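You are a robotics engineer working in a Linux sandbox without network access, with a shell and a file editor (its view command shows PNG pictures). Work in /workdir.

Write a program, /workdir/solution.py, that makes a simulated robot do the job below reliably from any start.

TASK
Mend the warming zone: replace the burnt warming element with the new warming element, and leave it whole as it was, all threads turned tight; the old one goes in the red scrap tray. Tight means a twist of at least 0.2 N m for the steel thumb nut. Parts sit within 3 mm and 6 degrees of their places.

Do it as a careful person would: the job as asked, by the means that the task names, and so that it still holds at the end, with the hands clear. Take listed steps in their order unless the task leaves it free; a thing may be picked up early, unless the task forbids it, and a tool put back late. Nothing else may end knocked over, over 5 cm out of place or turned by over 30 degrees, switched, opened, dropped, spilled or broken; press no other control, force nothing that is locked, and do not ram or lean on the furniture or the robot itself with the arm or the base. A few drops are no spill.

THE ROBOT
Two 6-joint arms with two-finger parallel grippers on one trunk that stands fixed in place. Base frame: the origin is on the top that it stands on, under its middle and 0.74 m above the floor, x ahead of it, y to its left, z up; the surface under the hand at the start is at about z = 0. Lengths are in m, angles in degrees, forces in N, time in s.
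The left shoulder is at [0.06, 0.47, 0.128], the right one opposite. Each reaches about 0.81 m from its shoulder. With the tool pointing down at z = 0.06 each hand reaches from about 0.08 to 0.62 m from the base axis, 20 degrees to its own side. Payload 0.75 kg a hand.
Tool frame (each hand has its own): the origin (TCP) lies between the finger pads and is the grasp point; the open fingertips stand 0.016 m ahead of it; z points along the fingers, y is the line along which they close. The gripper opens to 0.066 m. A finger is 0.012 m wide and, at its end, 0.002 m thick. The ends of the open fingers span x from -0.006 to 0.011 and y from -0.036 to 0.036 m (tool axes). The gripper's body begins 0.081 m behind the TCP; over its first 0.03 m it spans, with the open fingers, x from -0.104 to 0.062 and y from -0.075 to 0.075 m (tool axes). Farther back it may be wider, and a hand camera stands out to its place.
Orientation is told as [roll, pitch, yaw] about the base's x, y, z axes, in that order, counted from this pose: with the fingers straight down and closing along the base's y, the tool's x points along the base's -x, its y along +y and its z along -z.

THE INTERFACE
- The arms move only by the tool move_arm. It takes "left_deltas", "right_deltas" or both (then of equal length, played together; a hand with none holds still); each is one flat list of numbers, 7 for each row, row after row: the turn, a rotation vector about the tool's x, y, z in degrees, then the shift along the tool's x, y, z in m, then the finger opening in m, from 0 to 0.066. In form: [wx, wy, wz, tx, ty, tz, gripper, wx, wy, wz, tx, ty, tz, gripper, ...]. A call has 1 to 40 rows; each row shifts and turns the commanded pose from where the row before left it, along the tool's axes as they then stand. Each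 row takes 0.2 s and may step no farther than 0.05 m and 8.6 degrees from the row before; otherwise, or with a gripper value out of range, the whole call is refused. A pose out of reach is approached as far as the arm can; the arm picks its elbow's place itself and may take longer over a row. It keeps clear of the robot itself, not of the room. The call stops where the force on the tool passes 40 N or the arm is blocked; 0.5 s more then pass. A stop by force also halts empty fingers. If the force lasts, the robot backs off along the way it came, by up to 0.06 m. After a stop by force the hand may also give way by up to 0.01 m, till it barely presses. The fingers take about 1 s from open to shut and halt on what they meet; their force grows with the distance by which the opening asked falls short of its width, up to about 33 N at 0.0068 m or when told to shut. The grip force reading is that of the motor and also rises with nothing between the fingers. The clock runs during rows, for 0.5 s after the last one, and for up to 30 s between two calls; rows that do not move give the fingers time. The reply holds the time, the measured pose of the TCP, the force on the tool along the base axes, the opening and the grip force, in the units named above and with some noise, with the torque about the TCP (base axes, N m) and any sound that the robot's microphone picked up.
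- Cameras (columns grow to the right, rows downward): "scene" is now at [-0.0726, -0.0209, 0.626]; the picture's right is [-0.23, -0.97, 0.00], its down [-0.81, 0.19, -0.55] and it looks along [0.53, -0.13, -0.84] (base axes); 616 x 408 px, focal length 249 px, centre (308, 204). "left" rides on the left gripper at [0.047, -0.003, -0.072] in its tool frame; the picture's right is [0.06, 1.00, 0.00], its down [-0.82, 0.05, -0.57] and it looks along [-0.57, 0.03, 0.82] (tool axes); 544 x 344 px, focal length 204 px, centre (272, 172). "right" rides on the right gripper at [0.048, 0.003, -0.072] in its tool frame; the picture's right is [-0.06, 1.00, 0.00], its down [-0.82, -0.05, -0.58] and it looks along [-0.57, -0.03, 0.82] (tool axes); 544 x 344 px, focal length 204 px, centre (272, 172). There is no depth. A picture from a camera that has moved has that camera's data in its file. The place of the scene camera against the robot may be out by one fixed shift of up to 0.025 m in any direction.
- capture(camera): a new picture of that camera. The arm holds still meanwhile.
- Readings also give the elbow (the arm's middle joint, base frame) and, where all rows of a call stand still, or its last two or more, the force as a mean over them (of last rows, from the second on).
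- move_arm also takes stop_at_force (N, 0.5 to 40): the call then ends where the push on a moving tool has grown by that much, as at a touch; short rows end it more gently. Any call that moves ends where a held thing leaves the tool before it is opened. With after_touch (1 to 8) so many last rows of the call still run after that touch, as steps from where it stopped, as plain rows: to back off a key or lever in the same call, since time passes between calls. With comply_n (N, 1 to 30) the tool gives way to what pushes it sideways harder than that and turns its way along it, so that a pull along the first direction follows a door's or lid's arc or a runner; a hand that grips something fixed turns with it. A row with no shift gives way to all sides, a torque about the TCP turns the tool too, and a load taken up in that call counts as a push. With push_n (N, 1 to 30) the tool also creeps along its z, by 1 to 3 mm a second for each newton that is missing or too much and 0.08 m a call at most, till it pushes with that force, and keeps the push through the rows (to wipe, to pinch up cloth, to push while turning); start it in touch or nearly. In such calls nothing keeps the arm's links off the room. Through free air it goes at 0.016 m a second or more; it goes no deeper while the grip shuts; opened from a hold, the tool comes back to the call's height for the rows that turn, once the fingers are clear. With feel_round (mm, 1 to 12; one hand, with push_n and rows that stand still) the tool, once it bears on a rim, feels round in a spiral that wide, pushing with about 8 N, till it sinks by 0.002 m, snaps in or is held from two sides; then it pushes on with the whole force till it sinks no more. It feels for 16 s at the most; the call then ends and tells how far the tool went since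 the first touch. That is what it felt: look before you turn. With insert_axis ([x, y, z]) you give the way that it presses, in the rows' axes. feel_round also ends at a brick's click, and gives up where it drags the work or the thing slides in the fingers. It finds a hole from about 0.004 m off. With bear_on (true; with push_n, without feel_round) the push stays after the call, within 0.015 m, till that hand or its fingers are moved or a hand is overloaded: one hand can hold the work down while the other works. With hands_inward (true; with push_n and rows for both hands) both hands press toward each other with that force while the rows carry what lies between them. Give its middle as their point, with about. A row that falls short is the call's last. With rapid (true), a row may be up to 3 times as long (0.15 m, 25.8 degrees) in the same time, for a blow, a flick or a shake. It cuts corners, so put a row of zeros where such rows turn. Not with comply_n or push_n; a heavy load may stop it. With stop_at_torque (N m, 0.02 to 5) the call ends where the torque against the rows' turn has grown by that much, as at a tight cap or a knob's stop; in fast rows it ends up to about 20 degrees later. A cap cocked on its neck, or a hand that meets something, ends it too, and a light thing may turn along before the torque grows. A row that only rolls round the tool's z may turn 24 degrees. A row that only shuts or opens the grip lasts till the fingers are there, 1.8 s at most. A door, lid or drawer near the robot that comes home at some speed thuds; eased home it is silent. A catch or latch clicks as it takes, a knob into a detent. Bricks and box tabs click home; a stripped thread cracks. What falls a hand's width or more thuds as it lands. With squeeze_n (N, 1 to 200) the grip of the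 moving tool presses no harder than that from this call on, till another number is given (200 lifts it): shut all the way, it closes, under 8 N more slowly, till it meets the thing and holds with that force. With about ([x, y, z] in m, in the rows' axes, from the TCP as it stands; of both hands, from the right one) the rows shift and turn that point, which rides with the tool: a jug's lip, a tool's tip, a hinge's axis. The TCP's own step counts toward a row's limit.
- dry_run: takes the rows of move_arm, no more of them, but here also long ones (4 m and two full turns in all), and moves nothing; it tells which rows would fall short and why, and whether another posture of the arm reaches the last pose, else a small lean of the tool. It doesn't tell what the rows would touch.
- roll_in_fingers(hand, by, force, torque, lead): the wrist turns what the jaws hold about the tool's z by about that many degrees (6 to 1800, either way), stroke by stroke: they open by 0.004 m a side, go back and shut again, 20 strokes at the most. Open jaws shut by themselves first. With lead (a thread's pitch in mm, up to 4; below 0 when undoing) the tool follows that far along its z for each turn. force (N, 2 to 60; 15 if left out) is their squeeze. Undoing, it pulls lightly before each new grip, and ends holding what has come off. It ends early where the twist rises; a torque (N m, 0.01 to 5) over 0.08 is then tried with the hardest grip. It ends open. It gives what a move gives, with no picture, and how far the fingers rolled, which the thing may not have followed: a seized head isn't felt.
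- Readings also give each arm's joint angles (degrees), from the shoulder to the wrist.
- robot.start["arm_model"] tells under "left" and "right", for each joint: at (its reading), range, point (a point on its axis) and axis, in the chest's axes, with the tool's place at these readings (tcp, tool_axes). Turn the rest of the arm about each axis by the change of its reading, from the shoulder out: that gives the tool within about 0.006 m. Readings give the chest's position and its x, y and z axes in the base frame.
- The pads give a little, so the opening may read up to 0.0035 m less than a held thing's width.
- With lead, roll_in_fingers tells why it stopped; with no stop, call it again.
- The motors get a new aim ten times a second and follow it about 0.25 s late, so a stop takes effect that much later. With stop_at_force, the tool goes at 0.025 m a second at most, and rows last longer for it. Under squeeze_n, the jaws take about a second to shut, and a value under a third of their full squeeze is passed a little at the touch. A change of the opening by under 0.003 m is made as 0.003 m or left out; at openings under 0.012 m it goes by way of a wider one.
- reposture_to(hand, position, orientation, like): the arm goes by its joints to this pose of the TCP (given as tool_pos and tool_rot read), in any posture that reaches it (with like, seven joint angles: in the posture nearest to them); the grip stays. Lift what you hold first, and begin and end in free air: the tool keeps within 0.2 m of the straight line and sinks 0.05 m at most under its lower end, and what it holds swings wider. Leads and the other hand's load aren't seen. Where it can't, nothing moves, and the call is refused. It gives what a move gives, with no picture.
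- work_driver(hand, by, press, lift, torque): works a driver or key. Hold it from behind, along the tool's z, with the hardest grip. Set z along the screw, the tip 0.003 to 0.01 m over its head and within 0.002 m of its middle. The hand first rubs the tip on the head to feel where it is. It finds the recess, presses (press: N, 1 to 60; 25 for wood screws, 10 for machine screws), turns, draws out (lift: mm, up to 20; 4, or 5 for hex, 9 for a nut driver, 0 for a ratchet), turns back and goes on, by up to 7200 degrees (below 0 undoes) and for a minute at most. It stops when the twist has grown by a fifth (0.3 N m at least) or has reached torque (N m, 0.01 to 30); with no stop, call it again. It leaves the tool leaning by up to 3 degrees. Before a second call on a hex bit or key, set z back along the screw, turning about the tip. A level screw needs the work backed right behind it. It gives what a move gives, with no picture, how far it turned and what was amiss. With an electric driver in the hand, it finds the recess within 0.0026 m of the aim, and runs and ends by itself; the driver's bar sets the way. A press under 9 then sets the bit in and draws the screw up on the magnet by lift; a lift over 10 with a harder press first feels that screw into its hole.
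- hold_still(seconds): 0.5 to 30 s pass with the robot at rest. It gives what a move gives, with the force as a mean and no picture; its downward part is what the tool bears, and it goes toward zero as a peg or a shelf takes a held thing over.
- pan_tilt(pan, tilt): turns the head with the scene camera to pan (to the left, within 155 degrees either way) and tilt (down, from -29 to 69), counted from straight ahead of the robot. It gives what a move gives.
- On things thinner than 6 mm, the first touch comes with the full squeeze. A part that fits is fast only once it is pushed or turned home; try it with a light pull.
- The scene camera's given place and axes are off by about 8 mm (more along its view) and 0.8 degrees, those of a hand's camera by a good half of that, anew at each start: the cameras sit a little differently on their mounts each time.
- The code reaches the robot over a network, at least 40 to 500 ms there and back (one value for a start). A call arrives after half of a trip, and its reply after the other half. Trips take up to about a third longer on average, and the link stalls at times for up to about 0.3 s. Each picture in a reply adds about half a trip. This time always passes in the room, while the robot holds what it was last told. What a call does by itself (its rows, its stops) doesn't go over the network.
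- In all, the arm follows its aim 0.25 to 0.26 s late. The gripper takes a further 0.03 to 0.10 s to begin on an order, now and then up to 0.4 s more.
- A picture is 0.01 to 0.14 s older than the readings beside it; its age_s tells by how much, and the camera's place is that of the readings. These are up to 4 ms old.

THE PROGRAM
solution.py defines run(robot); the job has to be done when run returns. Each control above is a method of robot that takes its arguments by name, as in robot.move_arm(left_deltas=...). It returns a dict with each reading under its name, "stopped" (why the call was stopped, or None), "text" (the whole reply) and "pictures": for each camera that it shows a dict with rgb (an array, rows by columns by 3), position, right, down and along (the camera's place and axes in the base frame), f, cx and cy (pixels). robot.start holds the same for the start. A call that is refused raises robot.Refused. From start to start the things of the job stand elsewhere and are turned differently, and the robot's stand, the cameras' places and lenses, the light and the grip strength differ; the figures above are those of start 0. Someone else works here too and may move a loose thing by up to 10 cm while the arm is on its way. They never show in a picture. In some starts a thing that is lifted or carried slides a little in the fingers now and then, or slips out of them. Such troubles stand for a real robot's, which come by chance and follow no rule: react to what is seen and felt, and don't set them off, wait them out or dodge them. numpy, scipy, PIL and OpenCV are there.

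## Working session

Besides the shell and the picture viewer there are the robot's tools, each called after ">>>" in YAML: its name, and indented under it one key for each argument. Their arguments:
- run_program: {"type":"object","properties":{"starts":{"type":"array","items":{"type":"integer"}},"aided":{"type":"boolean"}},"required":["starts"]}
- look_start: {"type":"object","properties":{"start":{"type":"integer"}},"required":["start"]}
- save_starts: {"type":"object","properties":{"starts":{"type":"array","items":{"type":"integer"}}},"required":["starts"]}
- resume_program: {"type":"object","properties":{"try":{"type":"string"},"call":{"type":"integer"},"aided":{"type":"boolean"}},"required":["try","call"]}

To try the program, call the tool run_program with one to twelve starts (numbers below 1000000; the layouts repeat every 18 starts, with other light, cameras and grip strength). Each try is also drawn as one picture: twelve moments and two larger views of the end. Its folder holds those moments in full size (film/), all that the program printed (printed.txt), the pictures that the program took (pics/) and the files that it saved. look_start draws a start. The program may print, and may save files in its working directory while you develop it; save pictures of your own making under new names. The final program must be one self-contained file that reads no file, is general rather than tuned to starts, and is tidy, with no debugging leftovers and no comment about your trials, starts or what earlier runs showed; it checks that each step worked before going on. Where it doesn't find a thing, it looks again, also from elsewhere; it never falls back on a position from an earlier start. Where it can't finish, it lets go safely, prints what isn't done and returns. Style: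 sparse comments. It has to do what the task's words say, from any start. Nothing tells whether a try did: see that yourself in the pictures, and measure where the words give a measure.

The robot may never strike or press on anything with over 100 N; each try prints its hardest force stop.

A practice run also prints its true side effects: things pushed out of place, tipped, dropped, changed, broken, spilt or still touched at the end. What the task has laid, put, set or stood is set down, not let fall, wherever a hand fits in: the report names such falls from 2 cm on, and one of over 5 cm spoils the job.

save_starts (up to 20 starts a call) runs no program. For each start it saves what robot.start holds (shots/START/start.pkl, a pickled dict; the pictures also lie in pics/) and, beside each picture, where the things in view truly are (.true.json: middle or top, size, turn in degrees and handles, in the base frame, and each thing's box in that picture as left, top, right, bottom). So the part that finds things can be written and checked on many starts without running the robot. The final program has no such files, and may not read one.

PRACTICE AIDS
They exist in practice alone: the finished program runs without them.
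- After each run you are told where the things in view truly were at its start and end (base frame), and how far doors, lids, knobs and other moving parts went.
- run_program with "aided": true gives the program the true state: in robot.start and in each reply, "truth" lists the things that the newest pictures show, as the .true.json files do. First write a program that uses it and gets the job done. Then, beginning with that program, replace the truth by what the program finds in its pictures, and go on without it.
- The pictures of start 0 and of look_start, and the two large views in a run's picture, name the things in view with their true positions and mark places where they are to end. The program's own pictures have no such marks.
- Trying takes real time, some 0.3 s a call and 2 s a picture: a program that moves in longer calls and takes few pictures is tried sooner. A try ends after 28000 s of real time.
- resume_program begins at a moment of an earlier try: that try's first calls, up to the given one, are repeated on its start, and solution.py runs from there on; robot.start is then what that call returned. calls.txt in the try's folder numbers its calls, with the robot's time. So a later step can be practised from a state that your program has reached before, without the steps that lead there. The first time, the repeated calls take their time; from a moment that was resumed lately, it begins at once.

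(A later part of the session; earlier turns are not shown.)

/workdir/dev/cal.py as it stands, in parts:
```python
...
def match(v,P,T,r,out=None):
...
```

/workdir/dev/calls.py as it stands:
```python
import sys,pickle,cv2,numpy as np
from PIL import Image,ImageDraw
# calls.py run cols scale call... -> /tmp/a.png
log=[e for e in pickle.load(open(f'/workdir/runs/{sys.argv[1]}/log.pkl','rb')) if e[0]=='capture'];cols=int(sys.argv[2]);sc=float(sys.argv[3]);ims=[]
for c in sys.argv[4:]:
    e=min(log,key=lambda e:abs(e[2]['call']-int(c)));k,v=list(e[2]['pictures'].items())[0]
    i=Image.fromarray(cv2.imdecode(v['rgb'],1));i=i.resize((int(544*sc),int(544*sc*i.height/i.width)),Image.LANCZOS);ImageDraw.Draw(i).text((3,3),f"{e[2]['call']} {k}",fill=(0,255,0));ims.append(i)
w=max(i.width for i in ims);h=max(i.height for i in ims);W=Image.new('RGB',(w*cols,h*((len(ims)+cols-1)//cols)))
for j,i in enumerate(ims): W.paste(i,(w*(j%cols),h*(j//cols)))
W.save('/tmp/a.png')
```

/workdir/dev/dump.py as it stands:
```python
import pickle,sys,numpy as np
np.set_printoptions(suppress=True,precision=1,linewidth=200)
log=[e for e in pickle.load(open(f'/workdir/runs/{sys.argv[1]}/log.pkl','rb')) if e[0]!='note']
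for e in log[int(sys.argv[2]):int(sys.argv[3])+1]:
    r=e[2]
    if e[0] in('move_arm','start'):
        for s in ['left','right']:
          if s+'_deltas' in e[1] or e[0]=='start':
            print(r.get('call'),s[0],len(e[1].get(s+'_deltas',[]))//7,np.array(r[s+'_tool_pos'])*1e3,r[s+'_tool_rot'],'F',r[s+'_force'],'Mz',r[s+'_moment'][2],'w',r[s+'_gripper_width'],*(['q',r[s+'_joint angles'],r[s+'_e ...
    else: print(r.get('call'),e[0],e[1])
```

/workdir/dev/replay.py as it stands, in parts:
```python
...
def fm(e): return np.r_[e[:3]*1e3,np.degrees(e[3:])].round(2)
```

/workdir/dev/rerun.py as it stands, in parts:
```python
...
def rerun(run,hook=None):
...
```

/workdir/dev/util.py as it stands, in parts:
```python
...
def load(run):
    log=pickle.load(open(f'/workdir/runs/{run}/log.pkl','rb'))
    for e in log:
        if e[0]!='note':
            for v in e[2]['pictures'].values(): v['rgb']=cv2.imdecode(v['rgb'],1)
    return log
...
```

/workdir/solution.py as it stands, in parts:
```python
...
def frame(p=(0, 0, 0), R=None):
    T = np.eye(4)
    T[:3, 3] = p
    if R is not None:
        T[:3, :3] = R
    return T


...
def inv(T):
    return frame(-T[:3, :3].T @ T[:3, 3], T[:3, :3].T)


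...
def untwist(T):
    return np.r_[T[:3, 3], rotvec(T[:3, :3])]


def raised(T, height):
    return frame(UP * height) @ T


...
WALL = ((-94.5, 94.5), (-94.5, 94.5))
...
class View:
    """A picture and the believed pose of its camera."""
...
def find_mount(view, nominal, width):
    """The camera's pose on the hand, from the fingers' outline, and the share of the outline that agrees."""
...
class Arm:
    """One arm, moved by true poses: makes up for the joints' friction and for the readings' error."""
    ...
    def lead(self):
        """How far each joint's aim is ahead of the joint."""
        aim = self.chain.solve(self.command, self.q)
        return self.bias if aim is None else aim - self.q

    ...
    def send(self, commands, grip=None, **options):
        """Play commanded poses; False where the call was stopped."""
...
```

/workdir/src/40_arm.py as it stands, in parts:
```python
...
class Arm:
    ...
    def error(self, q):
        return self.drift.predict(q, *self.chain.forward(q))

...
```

View /tmp/a.png

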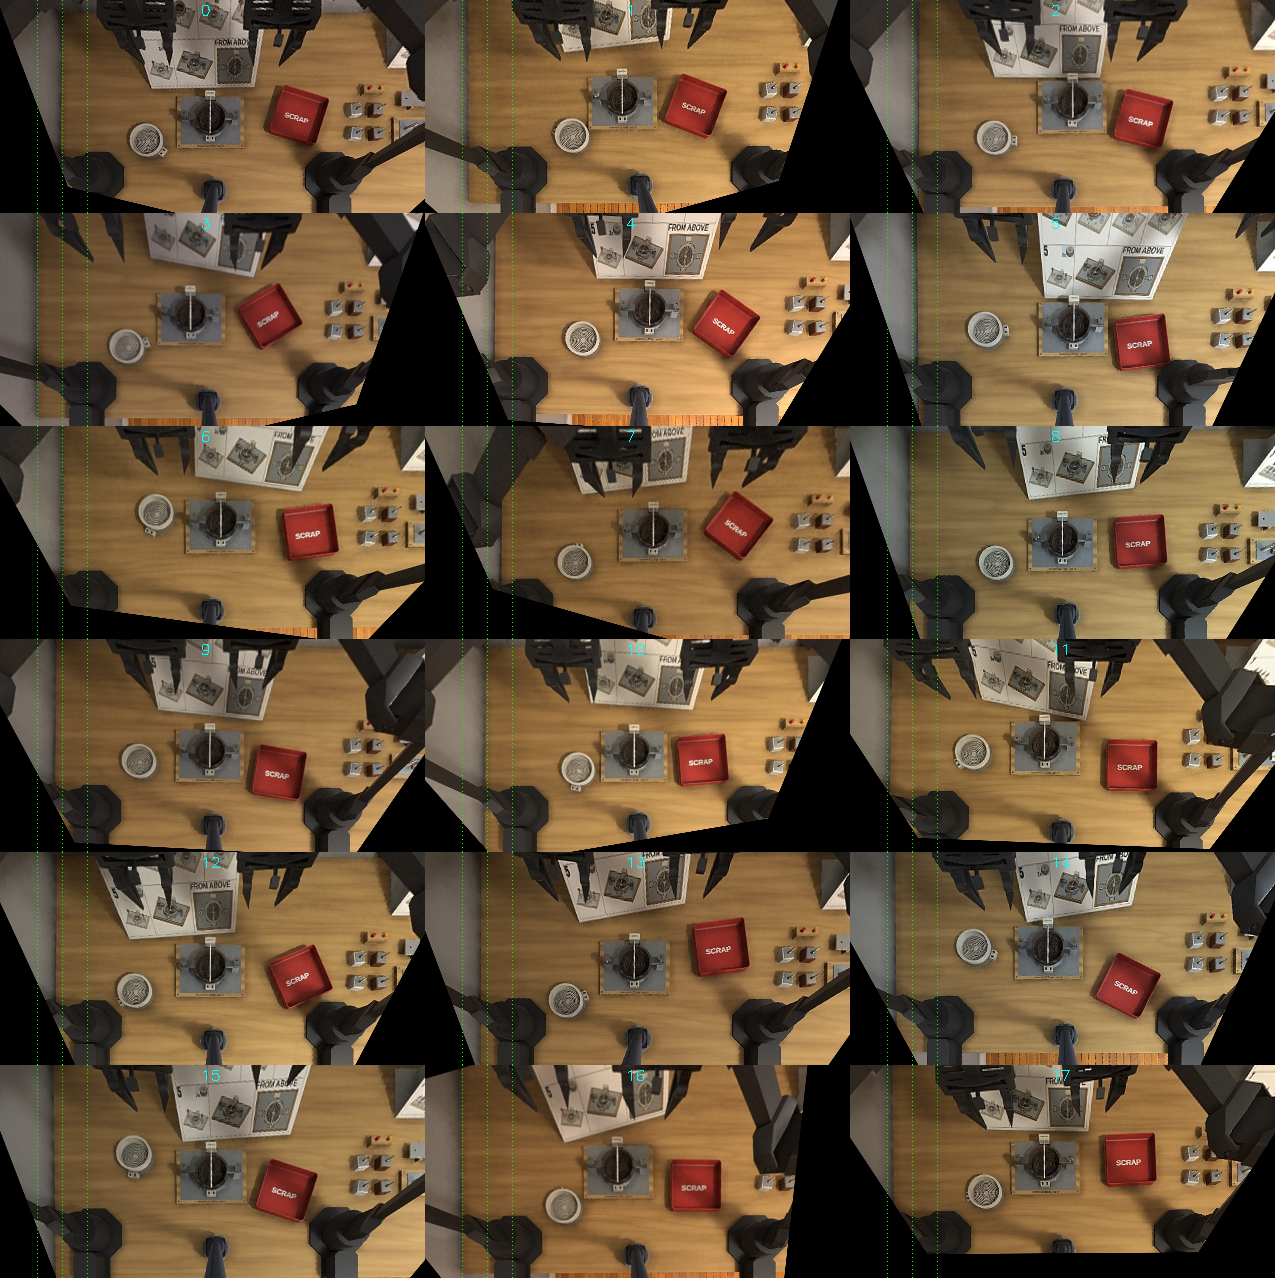

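```bash
cd /workdir
cat dev/replay.py dev/rerun.py dev/vlib.py; cat > /tmp/m.py <<'E'
import pickle,sys,numpy as np,cv2
sys.path.insert(0,'/workdir')
from solution import *
for run in ['014_start6','014_start4','014_start1','014_start2','014_start3']:
    log=[e for e in pickle.load(open(f'runs/{run}/log.pkl','rb'))]
    s=log[0][2]
    for v in s['pictures'].values(): v['rgb']=cv2.imdecode(v['rgb'],1)
    class R: start=s
    for side in('left','right'):
        a=Arm(R,side);m=a.mount
        for k in range(4):
            m,sh=find_mount(View(s['pictures'][side]),m,a.OPEN);print(run,side,fm(untwist(inv(a.mount)@m)),round(sh,2))
    print([np.round(e[2][1],2) for e in log if e[0]=='note' and e[1]=='locate'][:30])
E
python3 /tmp/m.py; python3 dev/calls.py 014_start2 2 1 307 308
```

```text
import sys,glob; sys.path.insert(0,'/workdir/dev')
for f in sorted(glob.glob('/workdir/src/[1-4]*.py')): exec(compile(open(f).read(),f,'exec'))
from util import *
np.set_printoptions(suppress=True,precision=2,linewidth=200)
class Fake: pass
def fm(e): return np.r_[e[:3]*1e3,np.degrees(e[3:])].round(2)
# replays a run's own solution offline and collects the hand views with believed poses
import sys,pickle,io,contextlib
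def rerun(run,hook=None):
    src=open(f'/workdir/runs/{run}/solution.py').read()
    log=[e for e in pickle.load(open(f'/workdir/runs/{run}/log.pkl','rb')) if e[0]!='note']
    G={'__name__':'x'};exec(src,G);G['_RESUME']=(run,len(log)-1);views=[]
    old=G['Arm'].picture
    def pic(self,*a,**k):
        v=old(self,*a,**k);v.call=self.robot.n;v.side=self.side;v.mount=self.mount;v.width=self.width;v.truth=self.robot.log[-1][2].get('truth');views.append(v);return v
    G['Arm'].picture=pic
    class F:
        start=None;Refused=KeyError
        def __getattr__(s,n):
            def g(**k): raise StopIteration
            return g
    if hook: hook(G)
    with contextlib.redirect_stdout(io.StringIO()):
        try: G['main'](G['Logged'](F()))
        except Exception as e: sys.stderr.write(repr(e)+"\n")
    return views
if __name__=='__main__':
    vs=rerun(sys.argv[1]);pickle.dump([{k:x for k,x in v.__dict__.items() if k!="tints"} for v in vs],open(f'/tmp/views_{sys.argv[1]}.pkl','wb'));print([(v.call,v.side[0]) for v in vs])
exec(open('/workdir/dev/replay.py').read())
import pickle,time
from PIL import Image,ImageDraw
def views(run):
    out={}
    for d in pickle.load(open(f'/tmp/views_{run}.pkl','rb')):
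        v=View(dict(rgb=d['rgb'],f=1,cx=0,cy=0,right=[1,0,0],down=[0,1,0],along=[0,0,1],position=[0,0,0]));v.__dict__.update(d);out[d['call']]=v
    return out
def overlay(v,things,sc=1.0,crop=None):
    im=Image.fromarray(v.rgb.astype('u1'));im=im.resize((int(im.width*sc),int(im.height*sc)),Image.BICUBIC);d=ImageDraw.Draw(im)
    cols=[(0,255,0),(255,0,255),(0,255,255),(255,255,0),(255,0,0),(80,80,255)]
    for k,(sol,pose) in enumerate(things):
        P,T,ok=outline(sol,pose,v.eye);P=apply(pose,P);ok&=~hidden([(sol,pose)],v.eye,P)&v.shows(v.project(P))
        for x,y in (v.project(P[ok])+.5)*sc: d.rectangle([x-1,y-1,x,y],fill=cols[k%6])
    if crop: im=im.crop([int(c*sc) for c in crop])
    ImageDraw.Draw(im).text((2,2),str(getattr(v,'call','')),fill=(0,255,0));return im
def grid(ims,cols,out='/tmp/a.png'):
    w=max(i.width for i in ims);h=max(i.height for i in ims);W=Image.new('RGB',(w*cols,h*((len(ims)+cols-1)//cols)))
    for j,i in enumerate(ims): W.paste(i,(w*(j%cols),h*(j//cols)))
    W.save(out)
014_start6 left [5.7 3.9 7.9 0.3 0.3 0.4] 0.94
014_start6 left [5.6 3.9 7.9 0.3 0.3 0.4] 0.94
014_start6 left [5.6 3.9 7.9 0.3 0.3 0.4] 0.94
014_start6 left [5.6 3.9 7.9 0.3 0.3 0.4] 0.94
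014_start6 right [-1.8 -0.4  4.2  0.1  0.1  0.2] 0.84
014_start6 right [-1.9 -0.4  4.2  0.1  0.2  0.2] 0.84
014_start6 right [-1.9 -0.4  4.2  0.1  0.2  0.2] 0.84
014_start6 right [-1.9 -0.4  4.2  0.1  0.2  0.2] 0.84
[np.float64(0.73), np.float64(0.77), np.float64(0.85), np.float64(0.87), np.float64(0.89), np.float64(0.92), np.float64(0.86), np.float64(0.88), np.float64(0.93), np.float64(0.86), np.float64(0.9), np.float64(0.92), np.float64(0.86), np.float64(0.88), np.float64(0.92), np.float64(0.87), np.float64(0.89), np.float64(0.92), np.float64(0.96), np.float64(0.95), np.float64(0.95), np.float64(0.95), np.float64(0.95), np.float64(0.89), np.float64(0.95), np.float64(0.94), np.float64(0.94), np.float64(0.94), np.float64(0.87)]
014_start4 left [ 0.2  1.7  2.4 -0.6  0.1 -0.4] 0.93
014_start4 left [ 0.2  1.6  2.4 -0.6  0.2 -0.4] 0.95
014_start4 left [ 0.2  1.6  2.4 -0.6  0.2 -0.4] 0.95
014_start4 left [ 0.2  1.6  2.4 -0.6  0.2 -0.4] 0.95
014_start4 right [ 1.8 -0.  -5.4 -0.  -0.   0.7] 0.98
014_start4 right [ 1.8 -0.  -5.4 -0.  -0.1  0.7] 0.98
014_start4 right [ 1.8 -0.  -5.4 -0.  -0.1  0.7] 0.98
014_start4 right [ 1.8 -0.  -5.4 -0.  -0.1  0.7] 0.98
[np.float64(0.71), np.float64(0.71), np.float64(0.81), np.float64(0.83), np.float64(0.84), np.float64(0.89), np.float64(0.82), np.float64(0.85), np.float64(0.91), np.float64(0.84), np.float64(0.85), np.float64(0.87), np.float64(0.85), np.float64(0.84), np.float64(0.89), np.float64(0.85), np.float64(0.86), np.float64(0.88), np.float64(0.83), np.float64(0.84), np.float64(0.9), np.float64(0.83), np.float64(0.85), np.float64(0.87)]
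014_start1 left [-2.7 -2.5 -5.1 -0.4  0.3 -0.1] 0.95
014_start1 left [-2.9 -2.6 -5.1 -0.4  0.4 -0.1] 0.95
014_start1 left [-2.9 -2.6 -5.1 -0.4  0.5 -0.1] 0.95
014_start1 left [-2.9 -2.6 -5.1 -0.4  0.5 -0.1] 0.95
014_start1 right [-1.5  4.9 -3.4 -0.  -0.2 -0.3] 0.89
014_start1 right [-1.5  4.9 -3.4 -0.  -0.2 -0.3] 0.89
014_start1 right [-1.4  4.9 -3.4 -0.  -0.2 -0.3] 0.89
014_start1 right [-1.4  4.9 -3.4 -0.  -0.2 -0.3] 0.89
[np.float64(0.7), np.float64(0.73), np.float64(0.78), np.float64(0.93), np.float64(0.81), np.float64(0.91), np.float64(0.87)]
014_start2 left [1.6 1.9 2.6 0.1 0.2 0.2] 0.94
014_start2 left [1.5 1.9 2.6 0.1 0.3 0.2] 0.94
014_start2 left [1.5 1.9 2.6 0.1 0.3 0.2] 0.94
014_start2 left [1.5 1.9 2.6 0.1 0.3 0.2] 0.93
014_start2 right [-1.2 -3.1 -4.   0.4 -0.7 -0.5] 0.9
014_start2 right [-0.9 -3.  -4.   0.5 -0.8 -0.5] 0.9
014_start2 right [-0.9 -3.  -4.   0.5 -0.8 -0.5] 0.88
014_start2 right [-0.9 -3.  -4.   0.5 -0.8 -0.5] 0.9
[np.float64(0.73), np.float64(0.74), np.float64(0.82), np.float64(0.94), np.float64(0.91), np.float64(0.94), np.float64(0.9), np.float64(0.76), np.float64(0.85), np.float64(0.85), np.float64(0.89), np.float64(0.9), np.float64(0.91), np.float64(0.87), np.float64(0.86), np.float64(0.85), np.float64(0.87), np.float64(0.76), np.float64(0.8), np.float64(0.89), np.float64(0.89), np.float64(0.93), np.float64(0.96), np.float64(0.9), np.float64(0.87), np.float64(0.89), np.float64(0.9), np.float64(0.89), np.float64(0.93), np.float64(0.93)]
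014_start3 left [ 0.4 -1.7 -4.6 -0.1  0.3  0. ] 0.95
014_start3 left [ 0.2 -1.8 -4.6 -0.1  0.4  0. ] 0.96
014_start3 left [ 0.2 -1.8 -4.6 -0.1  0.4  0. ] 0.96
014_start3 left [ 0.2 -1.8 -4.6 -0.1  0.4  0. ] 0.96
014_start3 right [ 6.5  1.7  5.7  0.4 -0.   0. ] 0.92
014_start3 right [ 6.6  1.7  5.7  0.4 -0.   0. ] 0.92
014_start3 right [ 6.6  1.8  5.7  0.4 -0.1  0. ] 0.92
014_start3 right [ 6.6  1.8  5.7  0.4 -0.1  0. ] 0.92
[np.float64(0.78), np.float64(0.76), np.float64(0.85), np.float64(0.95), np.float64(0.79), np.float64(0.93), np.float64(0.89), np.float64(0.83)]
```

View /tmp/a.png

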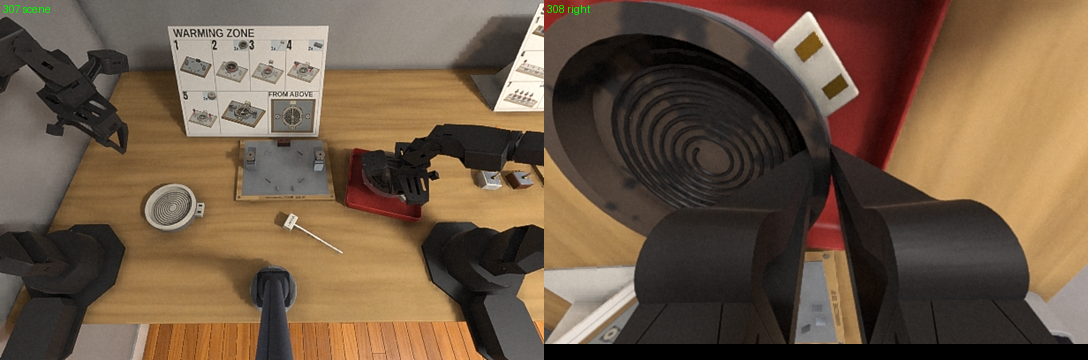

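```bash
cd /workdir && cat > /tmp/m.py <<'E'
import sys,numpy as np
sys.path.insert(0,'/workdir/dev')
from rerun import rerun
def hook(G):
    fm=G['fm'];P=lambda *a:print(*a,file=sys.stderr)
    G['_wrap'](G['Arm'],'calibrate',lambda s,r:s.side=='left' and P(s.robot.n,'mount',fm(G['untwist'](s.mount))))
    G['_wrap'](G['Arm'],'locate',lambda s,r,v,b,o:s.robot.n<90 and P(s.robot.n,s.side,'board',b[:3,3]*1e3,'err',fm(s.drift.seen[-1][1]),fm(s.error(s.q)[0])))
for r in sys.argv[1:]: rerun(r,hook)
E
python3 /tmp/m.py 014_start6 2>&1 | awk 'NR<9||NR>22'; python3 /tmp/m.py 014_start3;  python3 dev/calls.py 014_start6 2 1 75 82
```

```text
2 mount [ 40.3   3.3 -67.  -28.3 -25.9  84. ]
9 left board [338.96 -25.38   0.  ] err [ 0.1  0.1 -1.1 -1.4 -2.3  1.3] [ 0.2  0.  -1.  -1.4 -2.3  1.3]
11 left board [338.96 -25.38   0.  ] err [-0.8 -0.7 -1.6 -1.8 -2.2  1.4] [-0.7 -0.7 -1.6 -1.8 -2.2  1.4]
13 left board [338.96 -25.38   0.  ] err [ 2.   2.1 -0.9 -0.9 -2.7  1. ] [ 1.9  2.1 -1.  -0.9 -2.7  1. ]
15 mount [ 40.3   3.2 -67.  -28.4 -25.9  84. ]
20 left board [338.96 -25.38   0.  ] err [-0.3  0.4 -1.7 -1.4 -2.3  1.4] [-0.   0.2 -1.6 -1.4 -2.3  1.4]
22 left board [338.96 -25.38   0.  ] err [-0.7 -0.8 -2.  -1.9 -2.3  1.4] [-0.7 -0.8 -1.9 -1.8 -2.3  1.4]
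24 left board [338.96 -25.38   0.  ] err [ 1.9  2.4 -1.3 -0.9 -2.7  1. ] [ 1.9  2.3 -1.2 -0.9 -2.7  1. ]
66 left board [338.96 -25.38   0.  ] err [-0.8 -0.5 -2.  -1.8 -2.2  1.4] [-0.9 -0.6 -2.  -1.8 -2.2  1.4]
68 left board [338.96 -25.38   0.  ] err [ 1.8  1.9 -1.  -0.9 -2.7  1. ] [ 1.8  2.  -1.1 -0.9 -2.7  1. ]
75 left board [338.96 -25.38   0.  ] err [ 2.3  2.6 -1.6 -0.8 -2.7  0.6] [ 2.3  2.6 -1.5 -0.8 -2.7  0.6]
82 left board [338.96 -25.38   0.  ] err [ 2.4  3.  -1.5 -0.8 -2.7  0.6] [ 2.4  2.9 -1.5 -0.8 -2.7  0.6]
89 left board [338.96 -25.38   0.  ] err [ 2.4  2.8 -1.4 -0.7 -2.7  0.7] [ 2.4  2.8 -1.5 -0.8 -2.7  0.7]2 mount [ 51.5  -3.  -74.2 -28.6 -26.3  83.4]
9 left board [333.33  56.54   0.  ] err [-0.2 -0.1  2.  -0.8  3.  -0.4] [-0.4 -0.   1.9 -0.8  2.9 -0.4]
11 left board [333.33  56.54   0.  ] err [ 1.6 -1.2  4.  -0.3  3.5 -0.1] [ 1.5 -0.8  3.9 -0.4  3.4 -0.2]
13 left board [333.33  56.54   0.  ] err [ 1.5 -1.1  3.  -0.4  3.3  0. ] [ 1.6 -1.1  3.  -0.5  3.3 -0. ]
20 left board [333.33  56.54   0.  ] err [ 1.3 -1.8  2.7 -0.5  3.2  0.3] [ 1.5 -1.7  2.8 -0.5  3.2  0.3]
23 left board [333.33  56.54   0.  ] err [ 2.9 -4.3  2.6 -0.5  2.7  0.5] [ 2.9 -4.2  2.6 -0.5  2.8  0.5]
70 left board [333.33  56.54   0.  ] err [ 1.6 -1.5  3.  -0.4  3.3  0.4] [ 1.6 -1.4  2.9 -0.4  3.3  0.4]
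83 left board [333.33  56.54   0.  ] err [-0.  -3.4  2.5 -0.9  3.2  0.3] [-0.1 -3.4  2.6 -0.9  3.1  0.3]
87 right board [333.33  56.54   0.  ] err [-1.2 -7.  -1.7 -0.3 -0.6  1.1] [-1.1 -6.9 -1.7 -0.3 -0.5  1.1]
```

View /tmp/a.png

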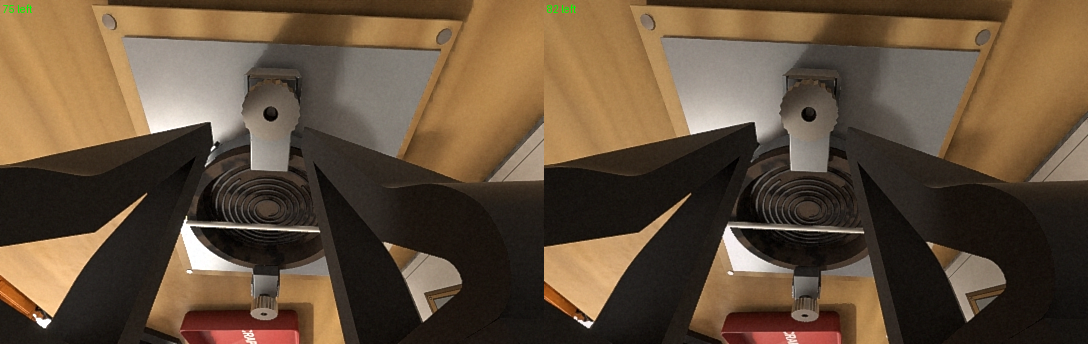

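```bash
cd /workdir && python3 dev/dump.py 014_start6 56 75 q; python3 - <<'E'
import pickle,glob,re,collections
log=[e for e in pickle.load(open('runs/014_start6/log.pkl','rb')) if e[0]!='note']
print(log[69][2]['text'][-400:]);print(log[74][2]['text'][-400:]); print(log[74][2].keys())
c=collections.Counter()
for f in glob.glob('runs/01*/log.pkl'):
    for e in pickle.load(open(f,'rb')):
        if e[0]=='move_arm':
            for l in e[2]['text'].split('\n'):
                if not re.match(r'(t:|left_|right_|chest|head pan)',l): c[re.sub(r'-?[\d.]+','#',l)[:200]]+=1
for k,v in c.most_common(): print(v,k)
E
```

```text
56 l 13 [337.3  36.2 150.2] [-2.5, 1.2, -91.5] F [6.1, -9.3, 2.9] Mz 0.0 w 0.0659 q [56.9, 35.8, 0.0, 51.7, 1.4, 95.0, -34.6] [0.1819, 0.283, 0.3363]  
57 capture {'camera': 'left'}
58 l 10 [246.6 319.5 233.3] [-0.5, 1.9, -34.6] F [-0.8, 2.3, -1.8] Mz 0.0 w 0.0659 q [38.4, -21.3, 0.0, 110.5, 0.6, 92.7, 3.7] [0.0181, 0.503, 0.429] stopped in row 10 (left hand): the arm was blocked; the commanded pose 
59 capture {'camera': 'left'}
60 capture {'camera': 'right'}
61 pan_tilt {'pan': 0, 'tilt': 60}
62 capture {'camera': 'scene'}
63 l 11 [282.3  17.5 220.8] [-0.5, 2.5, -46.7] F [-4.0, 9.9, -5.0] Mz -0.02 w 0.0659 q [63.3, 35.9, 0.0, 37.8, 1.3, 108.6, 17.0] [0.161, 0.2701, 0.3359]  
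64 capture {'camera': 'left'}
65 l 8 [276.  -23.4 173. ] [1.7, 1.9, -1.6] F [-3.4, 6.7, -0.6] Mz -0.04 w 0.0659 q [66.0, 46.2, 0.0, 28.4, 1.1, 107.8, 64.6] [0.165, 0.2351, 0.293]  
66 capture {'camera': 'left'}
67 l 13 [336.5  34.7 151.1] [-2.6, 0.9, -91.3] F [2.7, -4.2, 0.3] Mz 0.05 w 0.0659 q [57.0, 35.8, 0.0, 51.5, 1.6, 95.0, -34.3] [0.182, 0.282, 0.3359]  
68 capture {'camera': 'left'}
69 l 10 [243.  327.1 232.3] [-0.7, 3.7, -32.0] F [9.4, -9.8, 1.7] Mz 0.02 w 0.0659 q [37.1, -21.6, 0.0, 111.1, 1.1, 94.2, 5.1] [0.0161, 0.503, 0.429]  
70 pan_tilt {'pan': 0, 'tilt': 60}
71 capture {'camera': 'scene'}
72 pan_tilt {'pan': 0, 'tilt': 60}
73 capture {'camera': 'scene'}
74 l 12 [331.8  55.9  90.5] [-5.2, 2.5, -91.8] F [-4.1, 7.4, -1.4] Mz 0.01 w 0.04 q [55.6, 34.2, 0.0, 66.1, 2.7, 84.9, -36.5] [0.1829, 0.2899, 0.343]  
75 capture {'camera': 'left'}
ight_grasp_force: 0.0
right_joint angles: [34.9, -26.8, 0.0, 113.5, 0.5, 92.1, 4.7]
right_elbow: [-0.007, -0.5168, 0.4231]
left joints allow a turn about the tool's z of: [180.0, -170.0]
the left upper arm leant on something, up to 30 N
chest position: [0.0002, 0.0001, 0.1279]
chest axes: [[1.0, 0.0, -0.0002], [0.0, 1.0, 0.0003], [0.0002, -0.0003, 1.0]]
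head pan, tilt: [-0.1, 59.9]
stops so far: 6
width: 0.0659
right_grasp_force: 0.2
right_joint angles: [34.9, -26.8, 0.0, 113.5, 0.5, 92.1, 4.7]
right_elbow: [-0.007, -0.5168, 0.4231]
left joints allow a turn about the tool's z of: [130.0, -210.0]
chest position: [0.0002, 0.0001, 0.1279]
chest axes: [[1.0, 0.0, 0.0], [0.0, 1.0, 0.0], [0.0, 0.0, 1.0]]
head pan, tilt: [-0.1, 59.9]
hardest press of base, trunk or arm so far: 43 N
stops so far: 7
dict_keys(['stopped', 'text', 't', 'left_tool_pos', 'left_tool_rot', 'left_force', 'left_moment', 'left_gripper_width', 'left_grasp_force', 'left_joint angles', 'left_elbow', 'right_tool_pos', 'right_tool_rot', 'right_force', 'right_moment', 'right_gripper_width', 'right_grasp_force', 'right_joint angles', 'right_elbow', "left joints allow a turn about the tool's z of", 'chest position', 'chest axes', 'head pan, tilt', 'hardest press of base, trunk or arm so far', 'stops so far', 'truth', 'pictures', 'call'])
1200 left joints allow a turn about the tool's z of: [#, #]
668 right joints allow a turn about the tool's z of: [#, #]
387 stops so far: #
355 hardest press of base, trunk or arm so far: # N
45 the left upper arm leant on something, up to # N
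19 stopped in row # (left hand): the arm was blocked (upper arm on something outside); the commanded pose is now the measured one
8 stopped in row # (left hand): the arm was blocked; the commanded pose is now the measured one
5 heard: pop
1 stops so far: #, the hardest at # N
1 stopped in row # (left hand): the force on the tool passed its limit at # N (the readings are from after the stop); the commanded pose is now the measured one
1 heard: snap
1 the left tool went since the first touch: [#, #, #]
1 stopped in row # (left hand): it sank and bears again, or is held from two sides; the commanded pose is now the measured one
```

```bash
cd /workdir && cat src/[1-4]*.py > solution.py && cat >> solution.py <<'E'
def run(robot):
    L,R=Arm(robot,'left'),Arm(robot,'right')
    def cyc(tag):
        out=[]
        for d in (.03,-.03,-.03,.03):
            R.send([raised(R.command,d*k/3) for k in (1,2,3,3)]);out.append(np.degrees(R.lead[1:3]).round(2))
        print(tag,out)
    cyc('a');cyc('b')
    print(robot.dry_run(right_deltas=[0,0,0,0,0,0,.066])['text'][-300:])
    print(robot.dry_run(right_deltas=[0,0,0,-.5,0,0,.066])['text'][-600:])
    L.send([frame([0,.04,0])@L.command],stop_at_force=.5);print(L.stopped)
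    cyc('c');cyc('d')
E
```

```text
(no output)
```

>>> run_program:
  starts: [0]
  aided: true

```text
start 0: the program ran to its end; ended at 31 s after 19 calls; force stops 0; side effects: none; picture: runs/015_start0/film.png
truly, at the start (base frame, m): new warming element middle [0.198, 0.26, 0.015], turned -35.0 degrees; hold-down clamp middle [0.283, 0.096, 0.049], turned -90.0 degrees; hold-down clamp middle [0.283, -0.066, 0.049], turned 90.0 degrees; heat limiter middle [0.299, 0.015, 0.041], turned -90.0 degrees; steel thumb nut middle [0.283, 0.11, 0.062], turned -90.0 degrees; steel thumb nut middle [0.283, -0.08, 0.062], turned -90.0 degrees; burnt warming element middle [0.275, 0.015, 0.029], turned -90.0 degrees; red scrap tray top [0.304, -0.334, 0.004], turned -107.0 degrees; warming zone leaflet middle [0.524, 0.049, 0.133], turned -89.0 degrees; red scrap tray middle [0.304, -0.334, 0.015], turned -107.0 degrees
truly, at the end (base frame, m): new warming element middle [0.198, 0.26, 0.015], turned -35.0 degrees; hold-down clamp middle [0.283, 0.096, 0.049], turned -90.0 degrees; hold-down clamp middle [0.283, -0.066, 0.049], turned 90.0 degrees; heat limiter middle [0.299, 0.015, 0.041], turned -90.0 degrees; steel thumb nut middle [0.283, 0.11, 0.062], turned -90.0 degrees; steel thumb nut middle [0.283, -0.08, 0.062], turned -90.0 degrees; burnt warming element middle [0.275, 0.015, 0.029], turned -90.0 degrees; red scrap tray top [0.304, -0.334, 0.004], turned -107.0 degrees; warming zone leaflet middle [0.524, 0.049, 0.133], turned -89.0 degrees; red scrap tray middle [0.304, -0.334, 0.015], turned -107.0 degrees
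a [array([ 0.78, -0.49]), array([-0.26,  0.29]), array([-0.6 ,  0.54]), array([-0.19,  0.05])]
b [array([ 0.67, -0.06]), array([-0.49,  0.6 ]), array([-0.77,  0.63]), array([-0.36, -0.32])]
every row is in reach
right hand would fall short: row 1 (row 1: the arm is stretched; short by 0.364 m and 0.0 degrees; no clear posture reaches the last pose from here)
stopped in row 1 (left hand): the force on the tool changed by as much as was asked; the commanded pose now lies on the row's line, as far along as the tool got
c [array([ 0.48, -0.82]), array([-0.71,  0.45]), array([-1.06,  0.65]), array([-0.66, -0.34])]
d [array([ 0.42, -0.72]), array([-0.78,  0.26]), array([-1.12,  0.08]), array([-0.77, -0.21])]
```

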